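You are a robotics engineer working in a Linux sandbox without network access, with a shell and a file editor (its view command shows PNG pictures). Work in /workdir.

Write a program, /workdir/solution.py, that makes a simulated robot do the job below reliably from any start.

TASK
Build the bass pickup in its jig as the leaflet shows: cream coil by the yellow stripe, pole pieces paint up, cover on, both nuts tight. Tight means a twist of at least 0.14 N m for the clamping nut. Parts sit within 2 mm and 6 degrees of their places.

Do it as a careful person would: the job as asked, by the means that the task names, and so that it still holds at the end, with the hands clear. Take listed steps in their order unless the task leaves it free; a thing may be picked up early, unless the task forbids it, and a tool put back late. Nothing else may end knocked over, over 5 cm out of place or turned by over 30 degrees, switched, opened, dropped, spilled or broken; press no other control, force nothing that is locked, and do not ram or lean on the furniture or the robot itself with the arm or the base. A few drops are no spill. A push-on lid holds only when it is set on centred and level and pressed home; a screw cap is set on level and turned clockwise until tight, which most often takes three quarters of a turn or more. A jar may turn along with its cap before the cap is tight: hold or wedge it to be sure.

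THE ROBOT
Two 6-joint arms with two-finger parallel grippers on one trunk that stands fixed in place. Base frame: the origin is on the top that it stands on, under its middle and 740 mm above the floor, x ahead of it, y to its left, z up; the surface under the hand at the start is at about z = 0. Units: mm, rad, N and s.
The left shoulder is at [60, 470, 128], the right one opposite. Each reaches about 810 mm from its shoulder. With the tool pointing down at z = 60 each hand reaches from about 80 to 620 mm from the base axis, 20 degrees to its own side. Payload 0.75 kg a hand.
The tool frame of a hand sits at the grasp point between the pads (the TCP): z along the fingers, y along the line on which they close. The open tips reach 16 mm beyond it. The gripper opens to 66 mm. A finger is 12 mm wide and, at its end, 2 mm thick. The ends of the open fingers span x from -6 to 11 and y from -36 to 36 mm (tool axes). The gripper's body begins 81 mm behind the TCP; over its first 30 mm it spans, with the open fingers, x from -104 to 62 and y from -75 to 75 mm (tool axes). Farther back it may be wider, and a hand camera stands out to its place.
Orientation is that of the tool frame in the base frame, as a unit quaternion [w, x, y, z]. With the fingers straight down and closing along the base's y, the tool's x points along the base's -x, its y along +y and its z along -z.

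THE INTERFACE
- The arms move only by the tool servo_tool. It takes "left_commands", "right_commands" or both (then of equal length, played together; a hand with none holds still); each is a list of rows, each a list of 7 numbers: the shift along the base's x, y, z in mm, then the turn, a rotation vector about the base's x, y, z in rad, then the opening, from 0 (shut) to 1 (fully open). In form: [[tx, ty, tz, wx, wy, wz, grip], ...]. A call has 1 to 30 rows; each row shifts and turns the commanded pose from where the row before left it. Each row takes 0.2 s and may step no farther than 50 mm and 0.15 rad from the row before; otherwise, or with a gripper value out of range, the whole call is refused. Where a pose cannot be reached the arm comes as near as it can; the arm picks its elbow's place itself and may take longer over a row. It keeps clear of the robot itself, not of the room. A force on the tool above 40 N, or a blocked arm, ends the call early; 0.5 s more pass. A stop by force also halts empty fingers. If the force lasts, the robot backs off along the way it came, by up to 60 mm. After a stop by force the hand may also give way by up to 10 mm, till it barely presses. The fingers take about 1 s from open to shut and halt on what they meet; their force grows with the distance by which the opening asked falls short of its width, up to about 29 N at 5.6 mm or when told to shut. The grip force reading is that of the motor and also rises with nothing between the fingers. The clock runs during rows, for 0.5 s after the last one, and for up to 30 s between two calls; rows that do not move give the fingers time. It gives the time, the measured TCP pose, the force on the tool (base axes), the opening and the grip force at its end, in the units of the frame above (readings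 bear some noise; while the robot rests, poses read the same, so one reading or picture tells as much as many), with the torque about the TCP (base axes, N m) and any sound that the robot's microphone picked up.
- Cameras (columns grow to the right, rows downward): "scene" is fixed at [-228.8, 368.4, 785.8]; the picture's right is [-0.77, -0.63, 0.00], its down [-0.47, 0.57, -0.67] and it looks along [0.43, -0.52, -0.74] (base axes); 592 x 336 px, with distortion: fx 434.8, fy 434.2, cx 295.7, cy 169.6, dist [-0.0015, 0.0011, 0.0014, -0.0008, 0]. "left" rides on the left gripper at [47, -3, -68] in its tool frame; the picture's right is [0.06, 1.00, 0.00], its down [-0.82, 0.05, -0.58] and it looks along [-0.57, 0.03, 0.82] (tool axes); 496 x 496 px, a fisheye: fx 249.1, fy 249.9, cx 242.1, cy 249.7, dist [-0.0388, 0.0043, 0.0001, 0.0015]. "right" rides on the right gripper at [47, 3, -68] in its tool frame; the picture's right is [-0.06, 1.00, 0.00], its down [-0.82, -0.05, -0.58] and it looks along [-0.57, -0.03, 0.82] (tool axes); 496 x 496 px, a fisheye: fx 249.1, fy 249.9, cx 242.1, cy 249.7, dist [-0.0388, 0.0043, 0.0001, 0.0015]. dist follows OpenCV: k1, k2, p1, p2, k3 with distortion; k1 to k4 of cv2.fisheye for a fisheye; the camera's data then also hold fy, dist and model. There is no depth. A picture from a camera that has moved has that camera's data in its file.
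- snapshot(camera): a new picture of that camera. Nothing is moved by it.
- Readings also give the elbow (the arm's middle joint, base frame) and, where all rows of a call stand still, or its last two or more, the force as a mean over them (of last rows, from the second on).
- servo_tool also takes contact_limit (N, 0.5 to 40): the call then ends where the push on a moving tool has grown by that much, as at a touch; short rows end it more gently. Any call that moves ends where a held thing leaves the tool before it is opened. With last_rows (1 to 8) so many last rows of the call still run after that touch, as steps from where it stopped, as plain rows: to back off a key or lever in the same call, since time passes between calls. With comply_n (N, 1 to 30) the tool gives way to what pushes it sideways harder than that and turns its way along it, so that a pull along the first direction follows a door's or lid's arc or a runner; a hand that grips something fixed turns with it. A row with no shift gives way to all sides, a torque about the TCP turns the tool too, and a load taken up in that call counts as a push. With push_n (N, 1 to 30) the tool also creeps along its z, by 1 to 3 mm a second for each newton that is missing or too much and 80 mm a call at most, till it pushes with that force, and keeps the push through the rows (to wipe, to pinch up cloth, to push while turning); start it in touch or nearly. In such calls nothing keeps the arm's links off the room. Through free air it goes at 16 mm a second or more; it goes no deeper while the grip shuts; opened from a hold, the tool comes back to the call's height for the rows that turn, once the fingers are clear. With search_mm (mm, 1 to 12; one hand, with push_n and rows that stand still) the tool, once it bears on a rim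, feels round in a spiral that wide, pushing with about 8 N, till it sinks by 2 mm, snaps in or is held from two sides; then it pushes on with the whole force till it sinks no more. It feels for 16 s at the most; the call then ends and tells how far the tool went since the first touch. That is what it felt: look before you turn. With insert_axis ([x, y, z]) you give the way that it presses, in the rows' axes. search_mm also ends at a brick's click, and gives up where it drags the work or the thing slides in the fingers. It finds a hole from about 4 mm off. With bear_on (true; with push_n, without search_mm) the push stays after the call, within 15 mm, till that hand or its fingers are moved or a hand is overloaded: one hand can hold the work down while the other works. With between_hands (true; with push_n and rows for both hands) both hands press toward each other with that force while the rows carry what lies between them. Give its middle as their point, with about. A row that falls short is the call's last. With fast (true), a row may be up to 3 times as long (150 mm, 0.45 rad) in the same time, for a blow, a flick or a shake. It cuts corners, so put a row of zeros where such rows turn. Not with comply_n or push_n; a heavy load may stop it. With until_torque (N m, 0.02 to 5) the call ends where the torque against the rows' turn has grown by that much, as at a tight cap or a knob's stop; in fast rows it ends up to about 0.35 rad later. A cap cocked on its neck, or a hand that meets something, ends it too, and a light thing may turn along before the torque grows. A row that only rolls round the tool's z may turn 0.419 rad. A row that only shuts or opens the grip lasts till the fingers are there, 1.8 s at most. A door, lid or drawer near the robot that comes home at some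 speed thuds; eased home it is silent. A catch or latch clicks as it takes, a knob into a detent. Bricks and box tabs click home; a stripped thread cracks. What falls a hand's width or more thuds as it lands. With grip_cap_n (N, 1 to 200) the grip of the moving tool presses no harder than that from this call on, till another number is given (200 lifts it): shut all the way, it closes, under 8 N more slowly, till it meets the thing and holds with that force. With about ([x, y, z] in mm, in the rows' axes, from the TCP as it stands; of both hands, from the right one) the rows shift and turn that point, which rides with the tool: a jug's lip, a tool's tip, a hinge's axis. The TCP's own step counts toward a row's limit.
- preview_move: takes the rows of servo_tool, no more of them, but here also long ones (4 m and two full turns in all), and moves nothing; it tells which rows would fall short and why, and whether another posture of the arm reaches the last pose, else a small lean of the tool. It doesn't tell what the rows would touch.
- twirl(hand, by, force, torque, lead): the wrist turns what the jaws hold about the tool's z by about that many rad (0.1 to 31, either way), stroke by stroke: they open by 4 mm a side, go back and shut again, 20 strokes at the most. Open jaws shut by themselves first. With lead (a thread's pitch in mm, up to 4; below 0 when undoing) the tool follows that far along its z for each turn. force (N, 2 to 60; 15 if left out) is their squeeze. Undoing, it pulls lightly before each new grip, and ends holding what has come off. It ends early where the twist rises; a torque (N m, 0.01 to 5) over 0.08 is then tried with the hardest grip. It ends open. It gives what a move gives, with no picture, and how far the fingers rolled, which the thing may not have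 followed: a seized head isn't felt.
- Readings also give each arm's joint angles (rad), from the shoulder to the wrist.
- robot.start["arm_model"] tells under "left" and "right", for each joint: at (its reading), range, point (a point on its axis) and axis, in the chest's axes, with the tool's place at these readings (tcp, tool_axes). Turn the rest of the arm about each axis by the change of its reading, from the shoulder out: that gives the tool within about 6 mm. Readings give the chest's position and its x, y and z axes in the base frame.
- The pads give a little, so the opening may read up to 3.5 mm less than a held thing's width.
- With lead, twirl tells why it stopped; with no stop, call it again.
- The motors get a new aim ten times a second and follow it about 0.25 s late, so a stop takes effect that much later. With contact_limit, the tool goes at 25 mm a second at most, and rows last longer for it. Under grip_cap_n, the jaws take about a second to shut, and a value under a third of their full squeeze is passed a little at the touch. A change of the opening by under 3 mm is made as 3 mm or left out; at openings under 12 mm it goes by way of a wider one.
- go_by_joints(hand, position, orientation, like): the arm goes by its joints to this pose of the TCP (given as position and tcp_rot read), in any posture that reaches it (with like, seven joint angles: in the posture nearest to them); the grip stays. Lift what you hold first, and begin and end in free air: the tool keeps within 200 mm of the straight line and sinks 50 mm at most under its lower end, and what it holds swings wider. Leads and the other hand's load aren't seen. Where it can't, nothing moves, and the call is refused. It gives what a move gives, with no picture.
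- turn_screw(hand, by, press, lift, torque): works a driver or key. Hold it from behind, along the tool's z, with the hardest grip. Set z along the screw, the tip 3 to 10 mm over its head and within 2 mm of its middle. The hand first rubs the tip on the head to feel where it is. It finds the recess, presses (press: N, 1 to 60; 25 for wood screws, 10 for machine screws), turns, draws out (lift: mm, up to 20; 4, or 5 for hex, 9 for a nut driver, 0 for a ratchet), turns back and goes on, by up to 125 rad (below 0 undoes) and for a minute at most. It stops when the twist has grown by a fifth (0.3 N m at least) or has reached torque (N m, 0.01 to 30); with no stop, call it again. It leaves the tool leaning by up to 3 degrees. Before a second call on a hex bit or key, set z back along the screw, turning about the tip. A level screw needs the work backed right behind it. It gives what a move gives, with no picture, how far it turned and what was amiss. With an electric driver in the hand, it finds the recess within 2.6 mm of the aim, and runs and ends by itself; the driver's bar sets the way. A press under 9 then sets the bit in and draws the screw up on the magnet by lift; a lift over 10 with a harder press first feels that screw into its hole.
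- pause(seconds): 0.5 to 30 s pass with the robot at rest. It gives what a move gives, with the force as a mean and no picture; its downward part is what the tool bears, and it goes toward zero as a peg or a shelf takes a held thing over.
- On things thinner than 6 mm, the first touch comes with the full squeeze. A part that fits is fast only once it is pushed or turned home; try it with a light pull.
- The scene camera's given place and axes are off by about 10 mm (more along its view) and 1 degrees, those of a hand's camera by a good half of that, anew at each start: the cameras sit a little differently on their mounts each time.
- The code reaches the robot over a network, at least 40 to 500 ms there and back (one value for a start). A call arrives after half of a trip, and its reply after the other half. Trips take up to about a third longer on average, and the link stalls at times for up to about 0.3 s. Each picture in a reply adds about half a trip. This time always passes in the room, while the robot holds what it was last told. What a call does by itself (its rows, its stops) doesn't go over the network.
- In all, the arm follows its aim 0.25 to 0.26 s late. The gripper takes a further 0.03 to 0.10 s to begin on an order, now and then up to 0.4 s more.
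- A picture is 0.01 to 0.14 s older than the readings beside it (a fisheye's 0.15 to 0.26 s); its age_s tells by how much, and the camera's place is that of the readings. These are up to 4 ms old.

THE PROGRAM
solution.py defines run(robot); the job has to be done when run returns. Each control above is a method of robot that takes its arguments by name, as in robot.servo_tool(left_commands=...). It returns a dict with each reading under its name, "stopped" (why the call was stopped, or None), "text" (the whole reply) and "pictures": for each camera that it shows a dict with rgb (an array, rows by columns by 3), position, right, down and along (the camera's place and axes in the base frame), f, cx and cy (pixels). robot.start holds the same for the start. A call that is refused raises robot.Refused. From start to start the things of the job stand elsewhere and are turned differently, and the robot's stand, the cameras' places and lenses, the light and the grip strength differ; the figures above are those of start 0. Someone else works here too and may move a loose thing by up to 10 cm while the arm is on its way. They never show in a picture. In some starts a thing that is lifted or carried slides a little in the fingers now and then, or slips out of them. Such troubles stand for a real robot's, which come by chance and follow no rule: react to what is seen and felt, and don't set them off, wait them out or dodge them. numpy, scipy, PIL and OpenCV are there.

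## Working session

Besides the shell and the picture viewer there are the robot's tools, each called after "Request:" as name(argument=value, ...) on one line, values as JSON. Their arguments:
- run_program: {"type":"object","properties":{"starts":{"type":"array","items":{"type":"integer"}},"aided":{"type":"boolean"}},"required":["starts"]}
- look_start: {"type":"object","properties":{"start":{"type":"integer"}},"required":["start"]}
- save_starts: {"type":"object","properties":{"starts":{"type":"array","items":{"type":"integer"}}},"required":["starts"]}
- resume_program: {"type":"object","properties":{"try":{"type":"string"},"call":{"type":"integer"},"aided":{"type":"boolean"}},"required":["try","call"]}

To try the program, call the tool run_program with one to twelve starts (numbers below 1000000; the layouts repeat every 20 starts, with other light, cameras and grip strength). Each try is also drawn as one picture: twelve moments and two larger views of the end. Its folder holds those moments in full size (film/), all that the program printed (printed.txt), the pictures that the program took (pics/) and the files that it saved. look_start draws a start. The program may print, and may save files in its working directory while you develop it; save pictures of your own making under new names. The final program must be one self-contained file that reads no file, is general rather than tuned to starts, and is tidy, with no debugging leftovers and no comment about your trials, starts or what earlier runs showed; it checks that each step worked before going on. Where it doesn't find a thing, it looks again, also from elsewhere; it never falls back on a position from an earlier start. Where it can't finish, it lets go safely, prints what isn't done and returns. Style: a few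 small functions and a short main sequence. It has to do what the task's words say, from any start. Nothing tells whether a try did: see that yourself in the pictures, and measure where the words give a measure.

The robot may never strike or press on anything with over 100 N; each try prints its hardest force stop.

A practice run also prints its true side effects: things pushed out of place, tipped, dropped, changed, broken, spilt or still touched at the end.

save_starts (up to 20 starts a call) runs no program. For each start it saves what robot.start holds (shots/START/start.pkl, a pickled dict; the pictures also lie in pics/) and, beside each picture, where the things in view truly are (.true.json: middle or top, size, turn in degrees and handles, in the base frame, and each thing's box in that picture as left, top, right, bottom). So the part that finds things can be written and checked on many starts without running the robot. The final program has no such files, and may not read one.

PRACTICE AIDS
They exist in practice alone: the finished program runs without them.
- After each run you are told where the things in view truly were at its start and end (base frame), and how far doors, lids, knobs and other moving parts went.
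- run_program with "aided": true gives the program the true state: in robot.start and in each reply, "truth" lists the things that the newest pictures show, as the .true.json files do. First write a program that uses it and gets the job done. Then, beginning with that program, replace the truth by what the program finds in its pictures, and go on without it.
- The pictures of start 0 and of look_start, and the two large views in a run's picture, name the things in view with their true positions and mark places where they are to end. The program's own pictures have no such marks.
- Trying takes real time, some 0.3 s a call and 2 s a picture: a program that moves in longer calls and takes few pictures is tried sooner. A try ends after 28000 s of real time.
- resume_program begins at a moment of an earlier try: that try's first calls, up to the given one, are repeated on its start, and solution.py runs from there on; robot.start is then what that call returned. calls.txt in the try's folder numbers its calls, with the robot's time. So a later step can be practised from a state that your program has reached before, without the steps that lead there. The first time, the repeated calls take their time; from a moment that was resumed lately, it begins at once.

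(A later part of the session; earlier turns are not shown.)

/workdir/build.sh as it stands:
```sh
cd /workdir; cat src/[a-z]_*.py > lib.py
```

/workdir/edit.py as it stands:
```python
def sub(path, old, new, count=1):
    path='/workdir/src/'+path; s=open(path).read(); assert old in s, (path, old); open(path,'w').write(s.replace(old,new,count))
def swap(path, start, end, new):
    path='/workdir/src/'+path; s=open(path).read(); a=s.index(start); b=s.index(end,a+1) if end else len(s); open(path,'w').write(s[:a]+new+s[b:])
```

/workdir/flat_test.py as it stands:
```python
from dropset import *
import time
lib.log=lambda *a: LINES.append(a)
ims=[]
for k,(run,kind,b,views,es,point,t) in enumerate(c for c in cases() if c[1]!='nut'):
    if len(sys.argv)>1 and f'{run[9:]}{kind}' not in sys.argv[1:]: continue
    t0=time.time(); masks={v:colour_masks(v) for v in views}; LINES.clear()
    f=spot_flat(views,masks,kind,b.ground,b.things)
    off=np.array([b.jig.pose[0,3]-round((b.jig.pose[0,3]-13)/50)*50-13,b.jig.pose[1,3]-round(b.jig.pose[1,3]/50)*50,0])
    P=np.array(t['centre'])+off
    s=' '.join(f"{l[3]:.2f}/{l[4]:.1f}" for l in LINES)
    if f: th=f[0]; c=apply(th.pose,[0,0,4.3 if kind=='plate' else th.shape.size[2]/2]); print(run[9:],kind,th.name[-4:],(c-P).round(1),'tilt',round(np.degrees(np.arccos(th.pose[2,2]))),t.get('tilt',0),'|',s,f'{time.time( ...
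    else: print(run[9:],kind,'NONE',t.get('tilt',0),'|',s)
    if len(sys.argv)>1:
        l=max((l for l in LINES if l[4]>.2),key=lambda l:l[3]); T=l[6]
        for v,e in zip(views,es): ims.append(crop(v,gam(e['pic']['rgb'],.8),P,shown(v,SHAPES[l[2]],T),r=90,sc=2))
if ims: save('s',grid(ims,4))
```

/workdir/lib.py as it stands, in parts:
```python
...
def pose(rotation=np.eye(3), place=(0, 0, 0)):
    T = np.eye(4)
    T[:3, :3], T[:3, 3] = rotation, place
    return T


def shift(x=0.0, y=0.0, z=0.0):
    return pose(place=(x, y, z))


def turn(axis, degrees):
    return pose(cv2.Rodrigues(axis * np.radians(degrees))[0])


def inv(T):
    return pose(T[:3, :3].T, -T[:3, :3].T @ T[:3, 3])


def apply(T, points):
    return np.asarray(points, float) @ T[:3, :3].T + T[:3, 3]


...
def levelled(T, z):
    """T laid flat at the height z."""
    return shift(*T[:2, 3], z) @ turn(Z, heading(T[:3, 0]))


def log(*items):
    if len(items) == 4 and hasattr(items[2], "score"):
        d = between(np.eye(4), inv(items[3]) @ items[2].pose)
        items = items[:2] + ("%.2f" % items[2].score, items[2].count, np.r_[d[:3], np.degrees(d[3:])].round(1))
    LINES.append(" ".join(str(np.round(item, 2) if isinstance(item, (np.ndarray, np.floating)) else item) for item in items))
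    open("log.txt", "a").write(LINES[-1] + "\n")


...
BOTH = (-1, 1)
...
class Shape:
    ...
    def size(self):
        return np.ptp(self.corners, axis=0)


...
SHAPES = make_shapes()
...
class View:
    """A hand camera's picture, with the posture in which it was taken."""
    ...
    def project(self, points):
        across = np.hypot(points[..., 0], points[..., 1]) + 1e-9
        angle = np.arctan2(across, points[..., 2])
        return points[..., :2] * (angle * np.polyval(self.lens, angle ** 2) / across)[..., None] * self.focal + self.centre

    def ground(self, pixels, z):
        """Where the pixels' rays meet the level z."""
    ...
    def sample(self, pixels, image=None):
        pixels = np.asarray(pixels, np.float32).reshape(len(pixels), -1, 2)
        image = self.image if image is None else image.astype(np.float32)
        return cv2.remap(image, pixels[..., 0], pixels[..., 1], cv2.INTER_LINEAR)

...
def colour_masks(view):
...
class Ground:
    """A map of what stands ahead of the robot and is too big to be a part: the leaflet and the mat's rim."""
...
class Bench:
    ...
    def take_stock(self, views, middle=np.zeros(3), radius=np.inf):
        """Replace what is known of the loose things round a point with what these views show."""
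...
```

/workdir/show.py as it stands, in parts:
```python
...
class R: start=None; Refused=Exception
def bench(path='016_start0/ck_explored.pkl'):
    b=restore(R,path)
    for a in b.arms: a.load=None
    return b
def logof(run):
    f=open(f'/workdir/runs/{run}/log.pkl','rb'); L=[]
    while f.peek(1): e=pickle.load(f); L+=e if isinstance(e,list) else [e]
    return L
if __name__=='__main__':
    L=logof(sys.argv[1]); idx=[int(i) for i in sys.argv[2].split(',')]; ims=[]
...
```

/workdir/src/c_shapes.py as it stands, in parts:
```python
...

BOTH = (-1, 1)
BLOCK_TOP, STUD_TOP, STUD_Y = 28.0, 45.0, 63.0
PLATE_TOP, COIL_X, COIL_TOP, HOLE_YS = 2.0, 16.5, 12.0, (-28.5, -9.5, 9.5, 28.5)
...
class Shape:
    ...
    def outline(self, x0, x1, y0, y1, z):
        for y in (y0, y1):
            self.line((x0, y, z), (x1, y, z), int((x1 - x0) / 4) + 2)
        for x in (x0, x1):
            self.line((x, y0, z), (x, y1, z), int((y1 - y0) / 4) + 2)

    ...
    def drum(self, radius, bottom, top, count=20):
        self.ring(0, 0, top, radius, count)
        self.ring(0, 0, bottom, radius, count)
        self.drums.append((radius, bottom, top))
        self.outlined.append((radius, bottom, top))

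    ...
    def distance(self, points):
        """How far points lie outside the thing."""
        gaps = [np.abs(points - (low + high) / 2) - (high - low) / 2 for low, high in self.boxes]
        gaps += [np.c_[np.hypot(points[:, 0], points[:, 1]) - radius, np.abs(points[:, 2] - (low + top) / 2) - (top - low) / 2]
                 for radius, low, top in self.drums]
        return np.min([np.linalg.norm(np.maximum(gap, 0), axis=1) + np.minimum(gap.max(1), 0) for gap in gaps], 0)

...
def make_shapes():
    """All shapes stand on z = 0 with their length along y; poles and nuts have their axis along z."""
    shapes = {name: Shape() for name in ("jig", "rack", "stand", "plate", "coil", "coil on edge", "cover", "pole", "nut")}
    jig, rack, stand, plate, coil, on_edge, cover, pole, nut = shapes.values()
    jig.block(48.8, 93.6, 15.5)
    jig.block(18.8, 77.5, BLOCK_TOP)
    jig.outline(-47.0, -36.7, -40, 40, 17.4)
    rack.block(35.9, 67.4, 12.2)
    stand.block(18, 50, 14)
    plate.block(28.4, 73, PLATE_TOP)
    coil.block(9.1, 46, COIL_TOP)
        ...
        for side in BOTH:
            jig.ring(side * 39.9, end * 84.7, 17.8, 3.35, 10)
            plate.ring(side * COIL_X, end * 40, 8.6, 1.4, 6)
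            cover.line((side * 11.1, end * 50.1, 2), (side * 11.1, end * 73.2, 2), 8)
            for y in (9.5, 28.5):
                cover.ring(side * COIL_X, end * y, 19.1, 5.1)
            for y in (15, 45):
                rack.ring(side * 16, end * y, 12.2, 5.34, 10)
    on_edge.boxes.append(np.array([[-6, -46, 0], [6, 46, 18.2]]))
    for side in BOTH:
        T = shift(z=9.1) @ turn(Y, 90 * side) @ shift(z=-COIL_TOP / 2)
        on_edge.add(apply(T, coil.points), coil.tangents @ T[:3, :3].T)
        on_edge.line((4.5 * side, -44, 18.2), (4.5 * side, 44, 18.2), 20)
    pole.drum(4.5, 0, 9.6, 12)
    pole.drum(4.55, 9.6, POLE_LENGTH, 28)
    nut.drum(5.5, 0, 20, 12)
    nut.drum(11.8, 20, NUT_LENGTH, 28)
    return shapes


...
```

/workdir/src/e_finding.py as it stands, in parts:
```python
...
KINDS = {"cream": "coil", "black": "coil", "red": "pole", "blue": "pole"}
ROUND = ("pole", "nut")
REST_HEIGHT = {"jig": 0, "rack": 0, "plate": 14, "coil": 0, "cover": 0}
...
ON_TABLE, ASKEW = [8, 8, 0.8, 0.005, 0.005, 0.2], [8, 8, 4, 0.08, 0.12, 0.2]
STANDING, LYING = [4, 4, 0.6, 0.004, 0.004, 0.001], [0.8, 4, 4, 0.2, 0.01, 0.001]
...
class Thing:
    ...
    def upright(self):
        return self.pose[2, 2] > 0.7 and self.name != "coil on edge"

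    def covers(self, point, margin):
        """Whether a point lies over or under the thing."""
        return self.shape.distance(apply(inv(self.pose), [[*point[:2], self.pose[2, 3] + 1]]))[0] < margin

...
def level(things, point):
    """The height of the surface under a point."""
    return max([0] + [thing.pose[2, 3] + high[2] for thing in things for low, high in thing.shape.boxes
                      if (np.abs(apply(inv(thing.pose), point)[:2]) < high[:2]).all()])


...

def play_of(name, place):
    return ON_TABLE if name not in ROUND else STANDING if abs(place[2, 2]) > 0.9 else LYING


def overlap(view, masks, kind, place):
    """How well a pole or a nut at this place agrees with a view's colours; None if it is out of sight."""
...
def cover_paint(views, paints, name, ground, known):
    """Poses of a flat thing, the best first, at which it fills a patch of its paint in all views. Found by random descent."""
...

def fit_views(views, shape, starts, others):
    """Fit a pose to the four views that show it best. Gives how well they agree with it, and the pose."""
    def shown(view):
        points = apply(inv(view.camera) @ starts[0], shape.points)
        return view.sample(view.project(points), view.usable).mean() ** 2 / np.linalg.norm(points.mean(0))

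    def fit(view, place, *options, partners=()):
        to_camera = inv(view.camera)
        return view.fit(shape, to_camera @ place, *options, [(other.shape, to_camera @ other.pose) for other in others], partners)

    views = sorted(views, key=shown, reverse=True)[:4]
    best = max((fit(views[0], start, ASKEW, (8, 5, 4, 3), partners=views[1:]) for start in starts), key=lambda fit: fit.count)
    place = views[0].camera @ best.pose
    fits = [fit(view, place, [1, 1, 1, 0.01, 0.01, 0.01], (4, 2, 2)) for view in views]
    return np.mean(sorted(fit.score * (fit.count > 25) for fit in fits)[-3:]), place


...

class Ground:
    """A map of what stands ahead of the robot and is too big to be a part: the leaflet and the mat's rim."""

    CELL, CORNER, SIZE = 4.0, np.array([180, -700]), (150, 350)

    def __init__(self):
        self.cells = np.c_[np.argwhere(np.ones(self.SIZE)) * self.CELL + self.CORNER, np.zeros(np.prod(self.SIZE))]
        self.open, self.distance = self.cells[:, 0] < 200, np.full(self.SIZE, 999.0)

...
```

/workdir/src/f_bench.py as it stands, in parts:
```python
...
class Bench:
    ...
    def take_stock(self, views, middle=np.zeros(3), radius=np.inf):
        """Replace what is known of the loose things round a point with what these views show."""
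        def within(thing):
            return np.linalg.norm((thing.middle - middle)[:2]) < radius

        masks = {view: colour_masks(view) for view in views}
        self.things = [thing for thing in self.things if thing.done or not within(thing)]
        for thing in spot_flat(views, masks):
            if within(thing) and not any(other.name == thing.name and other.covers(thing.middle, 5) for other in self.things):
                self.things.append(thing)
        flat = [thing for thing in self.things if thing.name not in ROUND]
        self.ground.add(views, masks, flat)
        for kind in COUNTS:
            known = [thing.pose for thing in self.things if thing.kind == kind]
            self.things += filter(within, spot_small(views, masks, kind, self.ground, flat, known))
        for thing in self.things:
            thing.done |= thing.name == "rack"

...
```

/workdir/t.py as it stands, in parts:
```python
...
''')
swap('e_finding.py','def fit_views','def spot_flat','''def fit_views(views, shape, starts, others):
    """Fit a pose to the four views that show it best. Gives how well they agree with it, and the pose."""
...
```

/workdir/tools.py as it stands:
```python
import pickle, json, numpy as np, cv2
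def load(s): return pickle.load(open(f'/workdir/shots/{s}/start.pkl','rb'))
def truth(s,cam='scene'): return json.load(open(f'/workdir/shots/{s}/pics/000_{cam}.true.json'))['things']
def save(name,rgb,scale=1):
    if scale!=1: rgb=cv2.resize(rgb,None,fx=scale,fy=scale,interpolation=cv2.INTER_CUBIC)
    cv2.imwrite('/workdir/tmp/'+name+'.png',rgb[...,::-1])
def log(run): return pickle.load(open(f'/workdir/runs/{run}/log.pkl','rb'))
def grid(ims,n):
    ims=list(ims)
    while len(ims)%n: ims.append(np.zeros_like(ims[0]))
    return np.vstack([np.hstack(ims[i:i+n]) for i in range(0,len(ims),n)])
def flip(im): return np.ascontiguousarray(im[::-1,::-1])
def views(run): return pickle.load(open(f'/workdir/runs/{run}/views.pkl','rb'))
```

View /workdir/tmp/s.png

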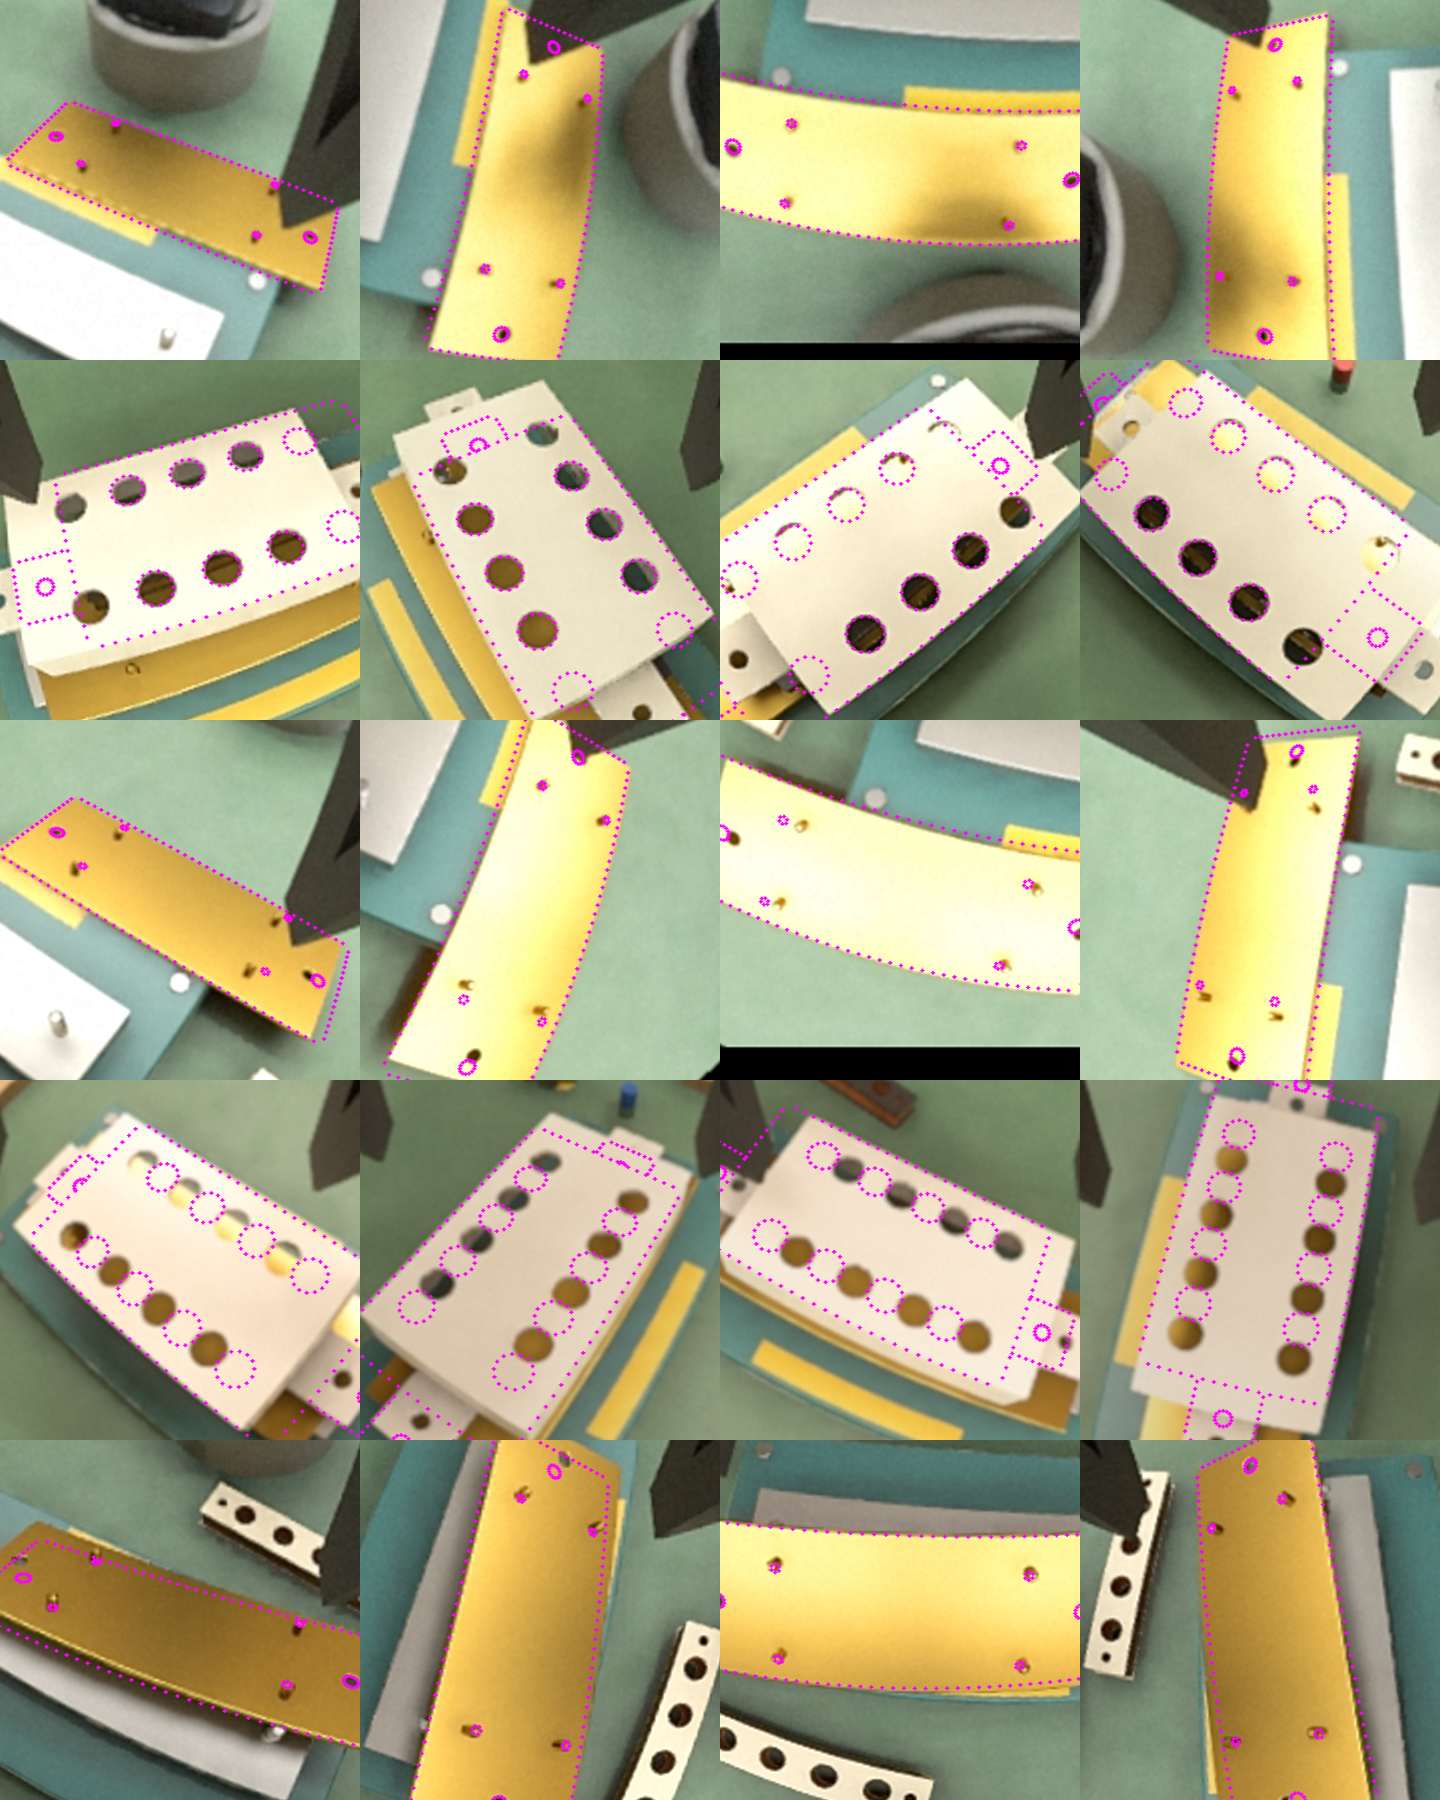

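```bash
cd /workdir && python - <<'EOF'
from edit import *
swap('e_finding.py','def fit_views(','class Ground:','''def fit_views(views, shape, middle, others):
    """Fit a shape, from a rough pose of its middle, to the four views that show it best. Gives their agreement and the pose."""
    def shown(view):
        points = apply(inv(view.camera) @ middle, shape.points)
        return view.sample(view.project(points), view.usable).mean() ** 2 / np.linalg.norm(points.mean(0))

    def fit(view, place, *options, partners=()):
        to_camera = inv(view.camera)
        return view.fit(shape, to_camera @ place, *options, [(other.shape, to_camera @ other.pose) for other in others], partners)

    def settle(start):
        place = views[0].camera @ fit(views[0], start, ASKEW, (9, 6, 4, 3), partners=views[1:]).pose
        fits = [fit(view, place, [1, 1, 1, 0.01, 0.01, 0.01], (4, 2, 2)) for view in views]
        return np.mean(sorted(fit.score * (fit.count > 25) for fit in fits)[-3:]), place

    views, foot = sorted(views, key=shown, reverse=True)[:4], shift(z=-shape.size[2] / 2)
    best = max((settle(T @ foot) for T in (middle, levelled(middle, middle[2, 3]))), key=lambda choice: choice[0])
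    nudges = [nudge for way in BOTH for nudge in (shift(y=10 * way), shift(y=19 * way), shift(z=7 * way), turn(Y, 15 * way))]
    for nudge in nudges * 2:
        if 0.3 < best[0] < 0.93:
            best = max(best, settle(best[1] @ nudge), key=lambda choice: choice[0])
    return best


def spot_flat(views, masks, kind, ground, known):
    """The rack, the baseplate, a coil or the cover, however it lies: a list of one, or of none."""
    name, choices = KINDS.get(kind, kind), []
    paints = {view: masks[view][kind] | masks[view]["copper"] & (name == "coil") for view in views}
    for middle in cover_paint(views, paints, name, ground, known):
        for form, paint in [(name, kind)] + [("coil on edge", "copper")] * (name == "coil"):
            if any(score > 0.9 for score, _ in choices):
                break
            score, place = fit_views(views, SHAPES[form], middle, [thing for thing in known if thing.name != "stand"])
            face = apply(place, [(0, y, SHAPES[form].size[2]) for y in (-19, 0, 19)])
            painted = np.mean([view.sample(view.project(apply(inv(view.camera), face)), masks[view][paint]).mean() > 0.5 for view in views])
            log("   flat", kind, form, score, painted, place[:3, 3], place)
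            if score > 0.6 and painted > 0.2:
                choices.append((score, Thing(kind, place, form)))
    return [thing for _, thing in sorted(choices, key=lambda choice: -choice[0])[:1]]


''')
EOF
sh build.sh && time python flat_test.py
```

```text
0 cream coil [0.3 1.1 0.1] tilt 3 180 | 1.00/1.0 0.4s
0 black coil [-0.5  0.1 -0.6] tilt 0 180 | 0.93/1.0 0.3s
0 cover over [-0.   0.  -0.7] tilt 8 8 | 0.99/1.0 0.4s
1 cream edge [ 1.1 -1.5 -0.2] tilt 8 90 | 0.70/0.8 0.66/1.0 0.44/0.2 0.70/1.0 0.26/0.0 0.71/1.0 0.46/0.2 0.70/1.0 7.1s
1 black coil [ 0.3 -1.1 -0.1] tilt 3 180 | 0.90/1.0 1.1s
1 cover over [ 0.2 -0.6 -0.3] tilt 0 0 | 1.00/1.0 0.4s
12 plate late [ 0.8 -0.6 -0.5] tilt 15 15 | 0.92/1.0 1.2s
12 cream coil [ 0.7  0.4 -0.2] tilt 16 17 | 1.00/1.0 0.3s
12 black coil [ 2.  -0.6  0.3] tilt 3 0 | 0.94/1.0 0.3s
12 cover over [ 1.4 -0.9 -0.3] tilt 0 0 | 0.99/1.0 0.4s
13 cream coil [-0.5 -0.4  0.5] tilt 4 4 | 0.96/0.2 0.4s
13 black coil [-0.8 -0.8  0.3] tilt 6 5 | 0.94/1.0 0.3s
13 cover NONE 180 | 0.53/1.0 0.51/1.0 0.42/0.8 0.29/0.5
15 plate late [-0.7 -0.3 -0.4] tilt 18 18 | 0.92/1.0 1.1s
15 cream coil [-0.4 -0.2  1. ] tilt 1 0 | 1.00/1.0 0.3s
15 black coil [-1.9 -2.  -0.5] tilt 90 90 | 0.80/0.2 0.61/0.8 0.23/0.8 0.18/0.0 0.07/0.8 0.23/0.0 0.15/0.8 0.21/0.0 2.4s
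15 cover over [-1.  -0.3  0.1] tilt 0 0 | 0.98/1.0 0.4s
17 cover over [ 0.2  1.4 -0.2] tilt 3 3 | 0.90/1.0 0.16/1.0 0.29/1.0 0.23/1.0 1.7s
3 cream coil [-10.6   1.9   2.5] tilt 93 90 | 1.00/0.5 0.8s
3 black coil [ 0.5 -0.5 -0.4] tilt 1 180 | 0.85/1.0 0.47/0.0 0.85/1.0 0.52/0.0 0.06/0.8 0.05/0.0 0.00/0.5 0.11/0.0 4.3s
3 cover over [ 0.2 -0.2  0.3] tilt 18 18 | 0.91/1.0 1.3s
4 cream coil [0.1 1.4 1.1] tilt 1 0 | 1.00/0.5 0.4s
4 black edge [ 1.  -1.3  1.1] tilt 14 87 | 0.97/0.0 0.72/1.0 0.28/0.5 0.08/0.0 0.19/0.5 0.35/0.0 0.20/0.5 0.35/0.0 3.5s
4 cover over [-0.3  0.8 -0.3] tilt 33 33 | 0.98/1.0 0.7s
6 plate late [-0.4 -1.8 -0. ] tilt 17 18 | 0.93/0.8 0.5s
6 cream edge [-3.7 -2.6 -2.3] tilt 12 106 | 0.29/0.2 0.45/0.0 0.66/0.2 0.68/0.2 0.66/0.0 0.72/0.5 0.56/0.2 0.63/0.8 7.3s
6 black coil [-0.8 -0.5 -0. ] tilt 4 0 | 0.93/1.0 0.8s
6 cover over [-1.   0.6  0.5] tilt 20 20 | 0.81/1.0 0.26/1.0 0.24/1.0 0.39/0.2 2.6s
7 black coil [ 0.1  0.6 -1.9] tilt 0 180 | 0.91/1.0 1.2s
7 cover over [ 0.  -0.6 -0.2] tilt 0 0 | 0.97/1.0 0.5s
8 cover over [-0.1 -1.  -0.4] tilt 16 16 | 0.95/1.0 0.4s
9 plate late [-0.4 -0.1 -0.1] tilt 30 30 | 0.94/1.0 0.8s
9 cream coil [9.  2.1 3.7] tilt 73 90 | 0.68/0.0 0.79/0.5 0.84/0.8 0.68/0.5 0.12/0.8 0.00/0.0 0.11/0.0 0.41/0.0 5.0s
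9 black edge [ 1.  -0.  -1.8] tilt 13 90 | 0.82/0.0 0.66/1.0 0.24/0.8 0.24/0.0 0.08/0.8 0.27/0.0 0.26/0.8 0.31/0.0 3.4s
9 cover over [ 0.2 -0.3  0.4] tilt 39 39 | 0.83/1.0 0.21/1.0 0.20/1.0 0.22/1.0 1.7s
real	0m58.176s
user	0m58.184s
sys	0m0.189s
```

```bash
cd /workdir && python flat_test.py 1cream 9black 4black 3cream
```

```text
1 cream edge [ 1.1 -1.5 -0.2] tilt 8 90 | 0.70/0.8 0.66/1.0 0.44/0.2 0.70/1.0 0.26/0.0 0.71/1.0 0.46/0.2 0.70/1.0 7.4s
3 cream coil [-10.6   1.9   2.5] tilt 93 90 | 1.00/0.5 0.9s
4 black edge [ 1.  -1.3  1.1] tilt 14 87 | 0.97/0.0 0.72/1.0 0.28/0.5 0.08/0.0 0.19/0.5 0.35/0.0 0.20/0.5 0.35/0.0 3.7s
9 black edge [ 1.  -0.  -1.8] tilt 13 90 | 0.82/0.0 0.66/1.0 0.24/0.8 0.24/0.0 0.08/0.8 0.27/0.0 0.26/0.8 0.31/0.0 3.7s
```

View /workdir/tmp/s.png

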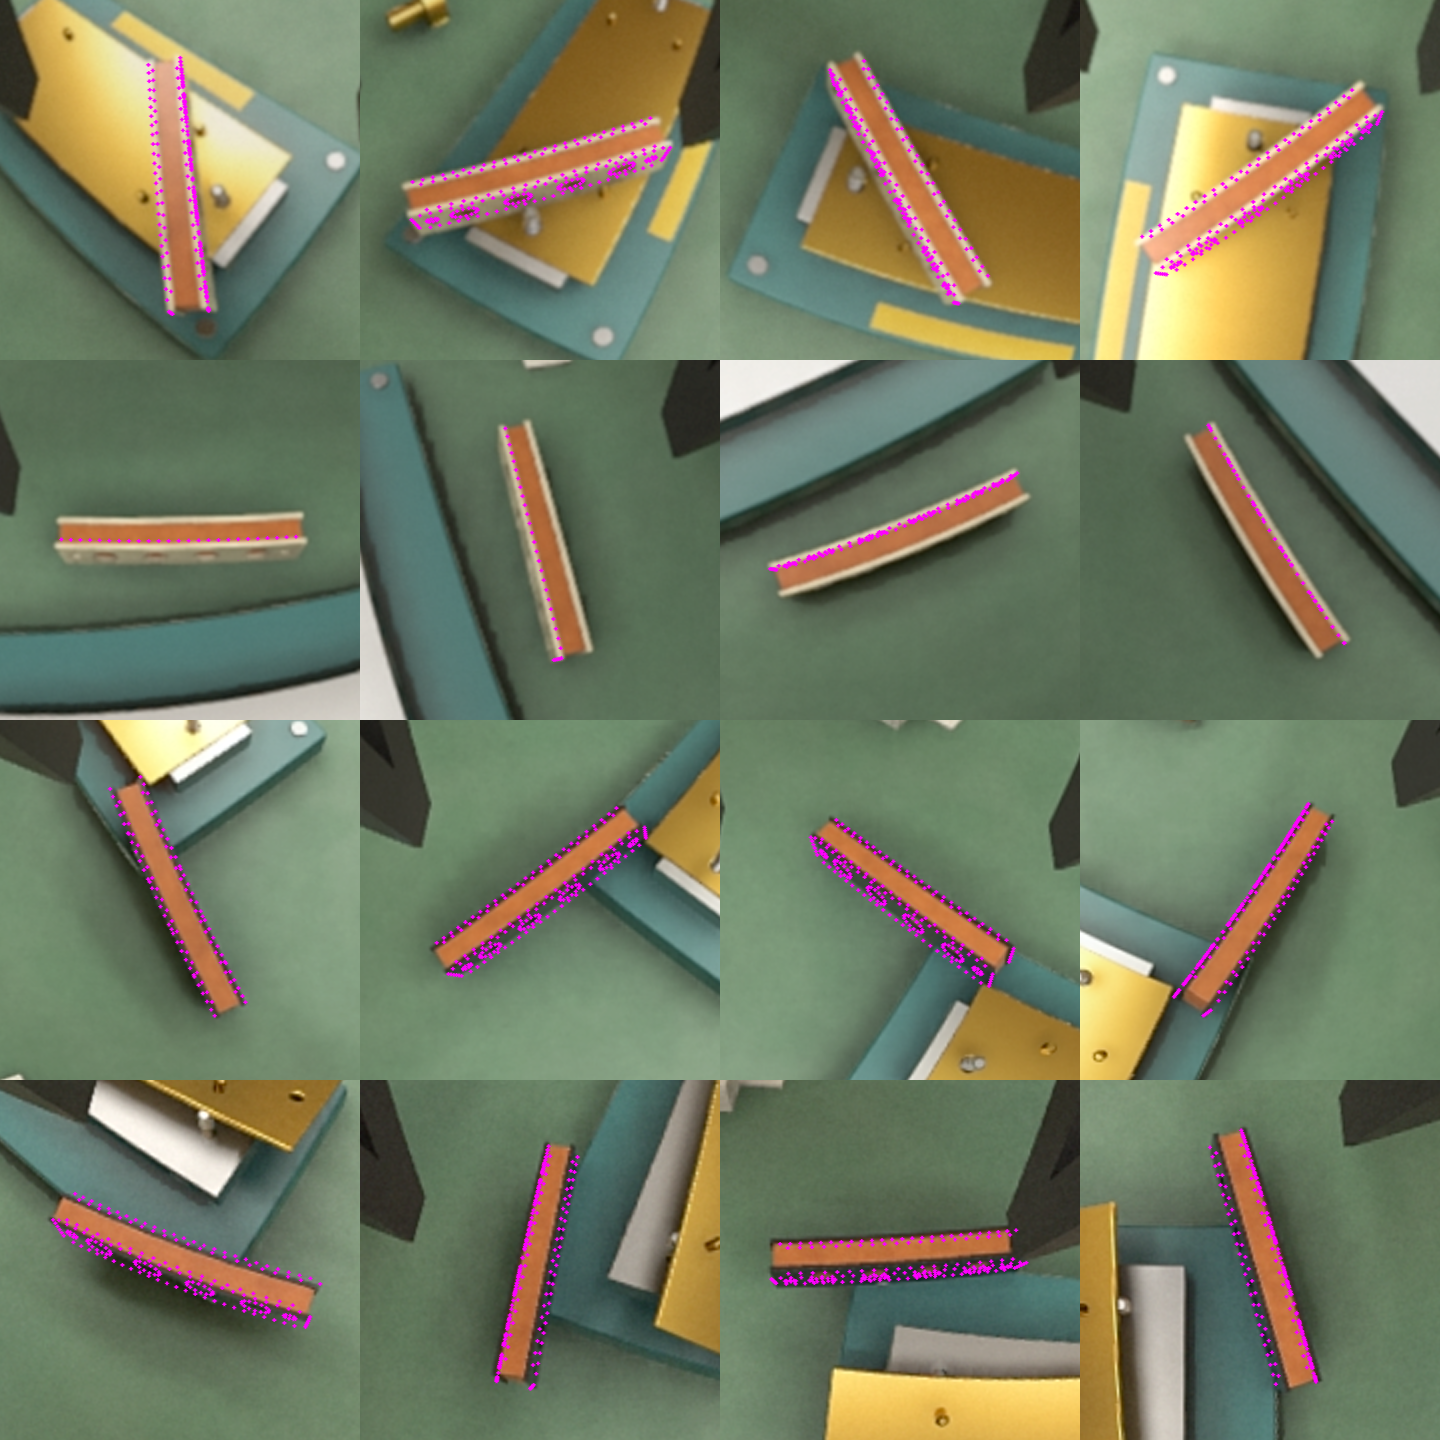

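```bash
cd /workdir && python - <<'EOF'
from edit import *
swap('c_shapes.py','    on_edge.boxes.append','    pole.drum(4.5','''    on_edge.boxes.append(np.array([[-6, -46, 0], [6, 46, 18]]))
    on_edge.outline(-4, 4, -45, 45, 18)
''')
swap('e_finding.py','def fit_views(','class Ground:','''def fit_views(views, name, middle, others):
    """Fit a shape, from a rough pose of its middle, to the four views that show it best. Gives their agreement and the pose."""
    def shown(view):
        points = apply(inv(view.camera) @ middle, shape.points)
        return view.sample(view.project(points), view.usable).mean() ** 2 / np.linalg.norm(points.mean(0))

    def fit(view, place, *options, partners=()):
        to_camera = inv(view.camera)
        return view.fit(shape, to_camera @ place, *options, [(other.shape, to_camera @ other.pose) for other in others], partners)

    def settle(start):
        if name == ON_EDGE:
            start = start @ turn(Y, np.degrees(np.arctan2(start[2, 0], start[2, 2])))
        place = views[0].camera @ fit(views[0], start, play_of(name, turn(X, 10)), (9, 6, 4, 3), partners=views[1:]).pose
        fits = [fit(view, place, [1, 1, 1, 0.01, 0.01, 0.01], (4, 2, 2)) for view in views]
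        return np.mean(sorted(fit.score * (fit.count > 25) for fit in fits)[-3:]) * (place[2, 2] > 0.7), place

    shape = SHAPES[name]
    views, foot = sorted(views, key=shown, reverse=True)[:4], shift(z=-shape.size[2] / 2)
    best = max((settle(T @ foot) for T in (middle, levelled(middle, middle[2, 3]))), key=lambda choice: choice[0])
    nudges = [nudge for way in BOTH for nudge in (shift(y=10 * way), shift(y=19 * way), shift(z=7 * way), turn(Y, 15 * way))]
    for nudge in nudges * 2:
        if 0.3 < best[0] < 0.9:
            best = max(best, settle(best[1] @ nudge), key=lambda choice: choice[0])
    return best


def spot_flat(views, masks, kind, ground, known):
    """The rack, the baseplate, a coil or the cover, however it lies: a list of one, or of none."""
    name, best = KINDS.get(kind, kind), (0.62, [])
    paints = {view: masks[view][kind] | masks[view]["copper"] & (name == "coil") for view in views}
    forms = [(name, kind, 1)] + [(ON_EDGE, "copper", 0.8)] * (name == "coil")
    for middle, (form, paint, trust) in itertools.product(cover_paint(views, paints, name, ground, known), forms):
        if best[0] > 0.85:
            break
        score, place = fit_views(views, form, middle, [thing for thing in known if thing.name != "stand"])
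        thing = Thing(kind, place, form)
        faces = {view: view.project(apply(inv(view.camera) @ place, [(0, y, thing.shape.size[2]) for y in (-19, 0, 19)])) for view in views}
        painted = sum(view.sample(face, masks[view][paint]).mean() for view, face in faces.items())
        painted /= sum(view.sample(face, view.usable).mean() for view, face in faces.items()) + 0.1
        log("   flat", kind, form, score, painted, place[:3, 3], place)
        inside = any(other.shape.distance(apply(inv(other.pose), [thing.middle]))[0] < -1 for other in known)
        if trust * score > best[0] and painted > 0.2 and not inside:
            best = trust * score, [thing]
    for thing, height in itertools.product(best[1], (0, REST_HEIGHT[name], level(known, best[1][0].middle) if best[1] else 0)):
        if np.abs(apply(thing.pose, thing.shape.corners) - apply(levelled(thing.pose, height), thing.shape.corners))[:, 2].max() < 3:
            thing.pose = levelled(thing.pose, height)
    return best[1]


''')
sub('e_finding.py','''def play_of(name, place):
    return ON_TABLE if name not in ROUND else STANDING if abs(place[2, 2]) > 0.9 else LYING
''','''def play_of(name, place):
    if name in ROUND:
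        return STANDING if abs(place[2, 2]) > 0.9 else LYING
    return ON_TABLE if place[2, 2] > 0.9995 else np.multiply(ASKEW, [1, 1, 1, 1, 0.02 if name == ON_EDGE else 1, 1])
''')
sub('e_finding.py','self.name != "coil on edge"','self.name != ON_EDGE')
sub('c_shapes.py','"coil", "coil on edge", "cover"','"coil", ON_EDGE, "cover"')
sub('c_shapes.py','BOTH = (-1, 1)\n','BOTH, ON_EDGE = (-1, 1), "coil on edge"\n')
sub('f_bench.py','''        for thing in spot_flat(views, masks):
            if within(thing) and not any(other.name == thing.name and other.covers(thing.middle, 5) for other in self.things):
                self.things.append(thing)
''','''        for kind in ("rack", "plate", "cover", "cream", "black"):
            if not any(thing.kind == kind for thing in self.things):
                self.things += spot_flat(views, masks, kind, self.ground, self.things)
''')
EOF
sh build.sh && time python flat_test.py | grep -v "cover over\|plate late"
```

```text
0 cream coil [0.6 1.  0. ] tilt 0 180 | 1.00/1.0 0.4s
0 black coil [-0.5  0.   0. ] tilt 0 180 | 0.93/0.9 0.4s
1 cream edge [ 0.3 -0.5  0. ] tilt 0 90 | 0.45/0.0 0.97/0.9 0.44/0.1 0.97/0.9 0.26/0.1 0.97/0.9 0.46/0.2 0.98/0.9 3.7s
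1 black coil [ 0.6 -1.1  0. ] tilt 0 180 | 0.90/1.0 1.0s
12 cream coil [ 0.7  0.4 -0.2] tilt 16 17 | 1.00/1.0 0.4s
12 black coil [ 2.3 -0.6  0. ] tilt 0 0 | 0.94/1.0 0.4s
13 cream coil [-0.5 -0.4  0.5] tilt 4 4 | 0.96/0.4 0.4s
13 black coil [-0.8 -0.8  0.3] tilt 6 5 | 0.94/0.9 0.4s
13 cover NONE 180 | 0.53/1.0 0.51/1.0 0.42/0.8 0.29/1.0
15 cream coil [-0.5 -0.2  0. ] tilt 0 0 | 1.00/1.0 0.4s
15 black edge [-1.1 -0.3  0. ] tilt 0 90 | 0.46/0.0 0.98/0.8 0.23/1.0 0.00/0.0 0.07/1.0 0.00/0.0 0.15/0.9 0.00/0.0 1.6s
3 cream edge [-0.2  0.3  0. ] tilt 0 90 | 0.43/0.0 1.00/1.0 0.00/1.0 0.17/0.0 0.08/1.0 0.52/0.0 0.00/1.0 0.00/0.0 2.1s
3 black coil [ 0.6 -0.6  0. ] tilt 0 180 | 0.85/1.0 0.17/0.0 0.85/1.0 0.00/0.0 0.06/1.0 0.00/0.0 0.00/0.8 0.00/0.0 2.5s
4 cream coil [-0.   1.4  0. ] tilt 0 0 | 1.00/0.5 0.4s
4 black edge [ 1.1 -1.5  0.6] tilt 15 87 | 0.49/0.0 0.99/1.0 0.28/0.9 0.15/0.0 0.19/0.8 0.00/0.0 0.20/0.8 0.00/0.0 1.7s
6 cream edge [-2.  -2.7  1.9] tilt 8 106 | 0.29/0.3 0.27/0.2 0.49/0.0 0.63/0.2 0.46/0.0 0.87/0.6 0.48/0.1 0.89/0.6 5.2s
6 black coil [-1.  -0.4 -0. ] tilt 0 0 | 0.93/0.9 0.4s
7 black coil [0.2 0.5 0. ] tilt 0 180 | 0.91/1.0 0.4s
9 cream edge [0.1 0.4 0. ] tilt 0 90 | 0.56/0.0 0.97/0.4 0.54/0.3 0.99/0.4 0.00/0.7 0.00/0.0 0.11/0.4 0.00/0.0 2.6s
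9 black edge [ 0.7 -0.1 -0.5] tilt 0 90 | 0.42/0.0 1.00/1.0 0.24/1.0 0.00/0.0 0.08/1.0 0.00/0.0 0.26/0.9 0.00/0.0 1.6s
real	0m42.137s
user	0m42.062s
sys	0m0.280s
```

```bash
cd /workdir && cat > stock_test.py <<'EOF'
from show import *
import glob,time,sys,re
lib.log=lambda *a: LINES.append(a)
def explore_views(run):
    b=bench(run+'/ck_explored.pkl'); n=b.robot.n; f=open(f'runs/{run}/log.pkl','rb'); views=[]
    while f.peek(1):
        e=pickle.load(f)
        if int(e['tag'])>=n: break
        a=b.arms[e['hand']=='right']; a.q=e['q']; a.width=e['width']; views.append(View(a,e['pic']))
    return b,views
if __name__=='__main__':
  for run in sys.argv[1:]:
    run=run.replace('runs/',''); b,views=explore_views(run); old=b.things; b.ground=Ground(); b.things=[b.jig]; LINES.clear()
    near=views[:-4]; b.ground.add(near,{v:colour_masks(v) for v in near},[b.jig])
    t0=time.time(); b.take_stock(views); s=''
    for k in ("rack", "plate", "cover", "cream", "black"):
        o=[t for t in old if t.kind==k]; n=[t for t in b.things if t.kind==k]
        sc=max([l[3] for l in LINES if l[1]==k],default=0)
        s+=f" {k} {sc:.2f} "+(('%.1f'%np.linalg.norm(o[0].middle-n[0].middle)+('' if n[0].pose[2,2]>0.99999 else 'T')) if o and n else 'MISSING' if o else 'new' if n else 'NONE')
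    print(run,len(views),s,[sum(t.kind==k for t in b.things) for k in COUNTS],f'{time.time()-t0:.0f}s',flush=True)
EOF
export OMP_NUM_THREADS=1 OPENBLAS_NUM_THREADS=1; (python stock_test.py runs/049_* > tmp/a.txt &) ; python stock_test.py runs/048_* ; sleep 5; cat tmp/a.txt
```

```text
048_start10 21  rack 1.00 0.5 plate 0.92 0.2 cover 1.00 0.4 cream 1.00 0.1 black 0.90 0.5 [4, 4, 2] 10s
048_start11 29  rack 1.00 5.5T plate 0.95 1.1 cover 0.98 0.2 cream 1.00 1.1 black 0.88 1.0 [4, 4, 2] 15s
048_start12 24  rack 1.00 0.6 plate 0.93 1.2 cover 0.37 MISSING cream 1.00 1.1 black 0.86 2.5 [4, 4, 2] 12s
048_start13 24  rack 0.99 new plate 0.90 0.1 cover 0.92 3.1 cream 0.98 2.6 black 0.90 3.7 [4, 4, 2] 10s
048_start14 24  rack 0.99 0.3 plate 0.94 1.4 cover 0.23 MISSING cream 1.00 0.4 black 0.90 5.1T [4, 4, 2] 11s
048_start16 24  rack 1.00 0.1 plate 0.94 0.8 cover 0.99 0.7 cream 1.00 0.2 black 0.94 0.6 [4, 4, 2] 14s
048_start18 21  rack 0.99 0.6 plate 0.95 0.2 cover 0.30 MISSING cream 1.00 0.8 black 0.94 0.6 [4, 4, 2] 10s
048_start46 24  rack 0.97 0.3 plate 0.94 0.1 cover 0.27 MISSING cream 1.00 0.1 black 0.96 1.9 [4, 4, 2] 12s
048_start5 22  rack 0.99 0.5 plate 0.91 0.3 cover 0.99 1.7 cream 1.00 1.0 black 0.94 0.6 [4, 4, 2] 10s
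048_start7 29  rack 0.93 0.2 plate 0.91 1.6 cover 0.96 0.7 cream 1.00 0.6 black 0.69 MISSING [4, 4, 2] 13s
048_start8 34  rack 0.99 0.9 plate 0.92 0.6 cover 0.98 0.4 cream 1.00 0.2 black 0.87 0.1 [4, 4, 2] 17s
048_start9 24  rack 0.99 0.5 plate 0.95 0.1 cover 1.00 1.0 cream 1.00 0.3 black 0.94 0.6 [4, 4, 2] 11s
049_start10 21  rack 1.00 0.2 plate 0.92 0.1 cover 0.25 MISSING cream 1.00 0.4 black 0.88 0.8 [4, 4, 2] 10s
049_start11 29  rack 1.00 5.7 plate 0.95 0.7 cover 0.97 0.4 cream 1.00 1.8 black 0.90 1.2 [4, 4, 2] 13s
049_start13 24  rack 0.99 new plate 0.91 0.1 cover 0.92 1.7 cream 0.98 2.6 black 0.90 2.3 [4, 4, 2] 10s
049_start14 24  rack 0.99 0.4 plate 0.94 0.1 cover 0.28 MISSING cream 1.00 0.7 black 0.93 0.3 [4, 4, 2] 11s
049_start15 24  rack 0.99 new plate 0.91 0.2 cover 0.93 1.4 cream 0.99 2.1T black 0.83 3.0T [4, 4, 2] 15s
049_start17 24  rack 0.98 1.0 plate 0.94 0.7 cover 0.97 1.5 cream 1.00 0.6 black 0.91 2.8 [4, 4, 2] 11s
049_start19 24  rack 0.98 2.0 plate 0.93 1.0 cover 0.45 MISSING cream 1.00 0.3 black 0.89 0.4 [4, 4, 2] 12s
049_start21 24  rack 0.97 0.4 plate 0.96 0.4 cover 1.00 0.7 cream 1.00 0.4 black 0.97 0.8 [4, 4, 2] 11s
049_start22 24  rack 1.00 0.2 plate 0.92 0.6 cover 1.00 0.2 cream 1.00 1.2 black 0.89 4.3T [4, 4, 2] 11s
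049_start40 24  rack 0.98 0.4 plate 0.94 0.2 cover 0.99 0.6 cream 1.00 0.8 black 0.89 0.7 [4, 4, 2] 12s
049_start5 22  rack 0.98 0.6 plate 0.91 0.2 cover 1.00 0.3 cream 1.00 1.1 black 0.95 0.9 [4, 4, 2] 10s
049_start9 24  rack 0.99 0.4 plate 0.96 0.4 cover 1.00 1.0 cream 1.00 0.1 black 0.95 0.5 [4, 4, 2] 11s
```

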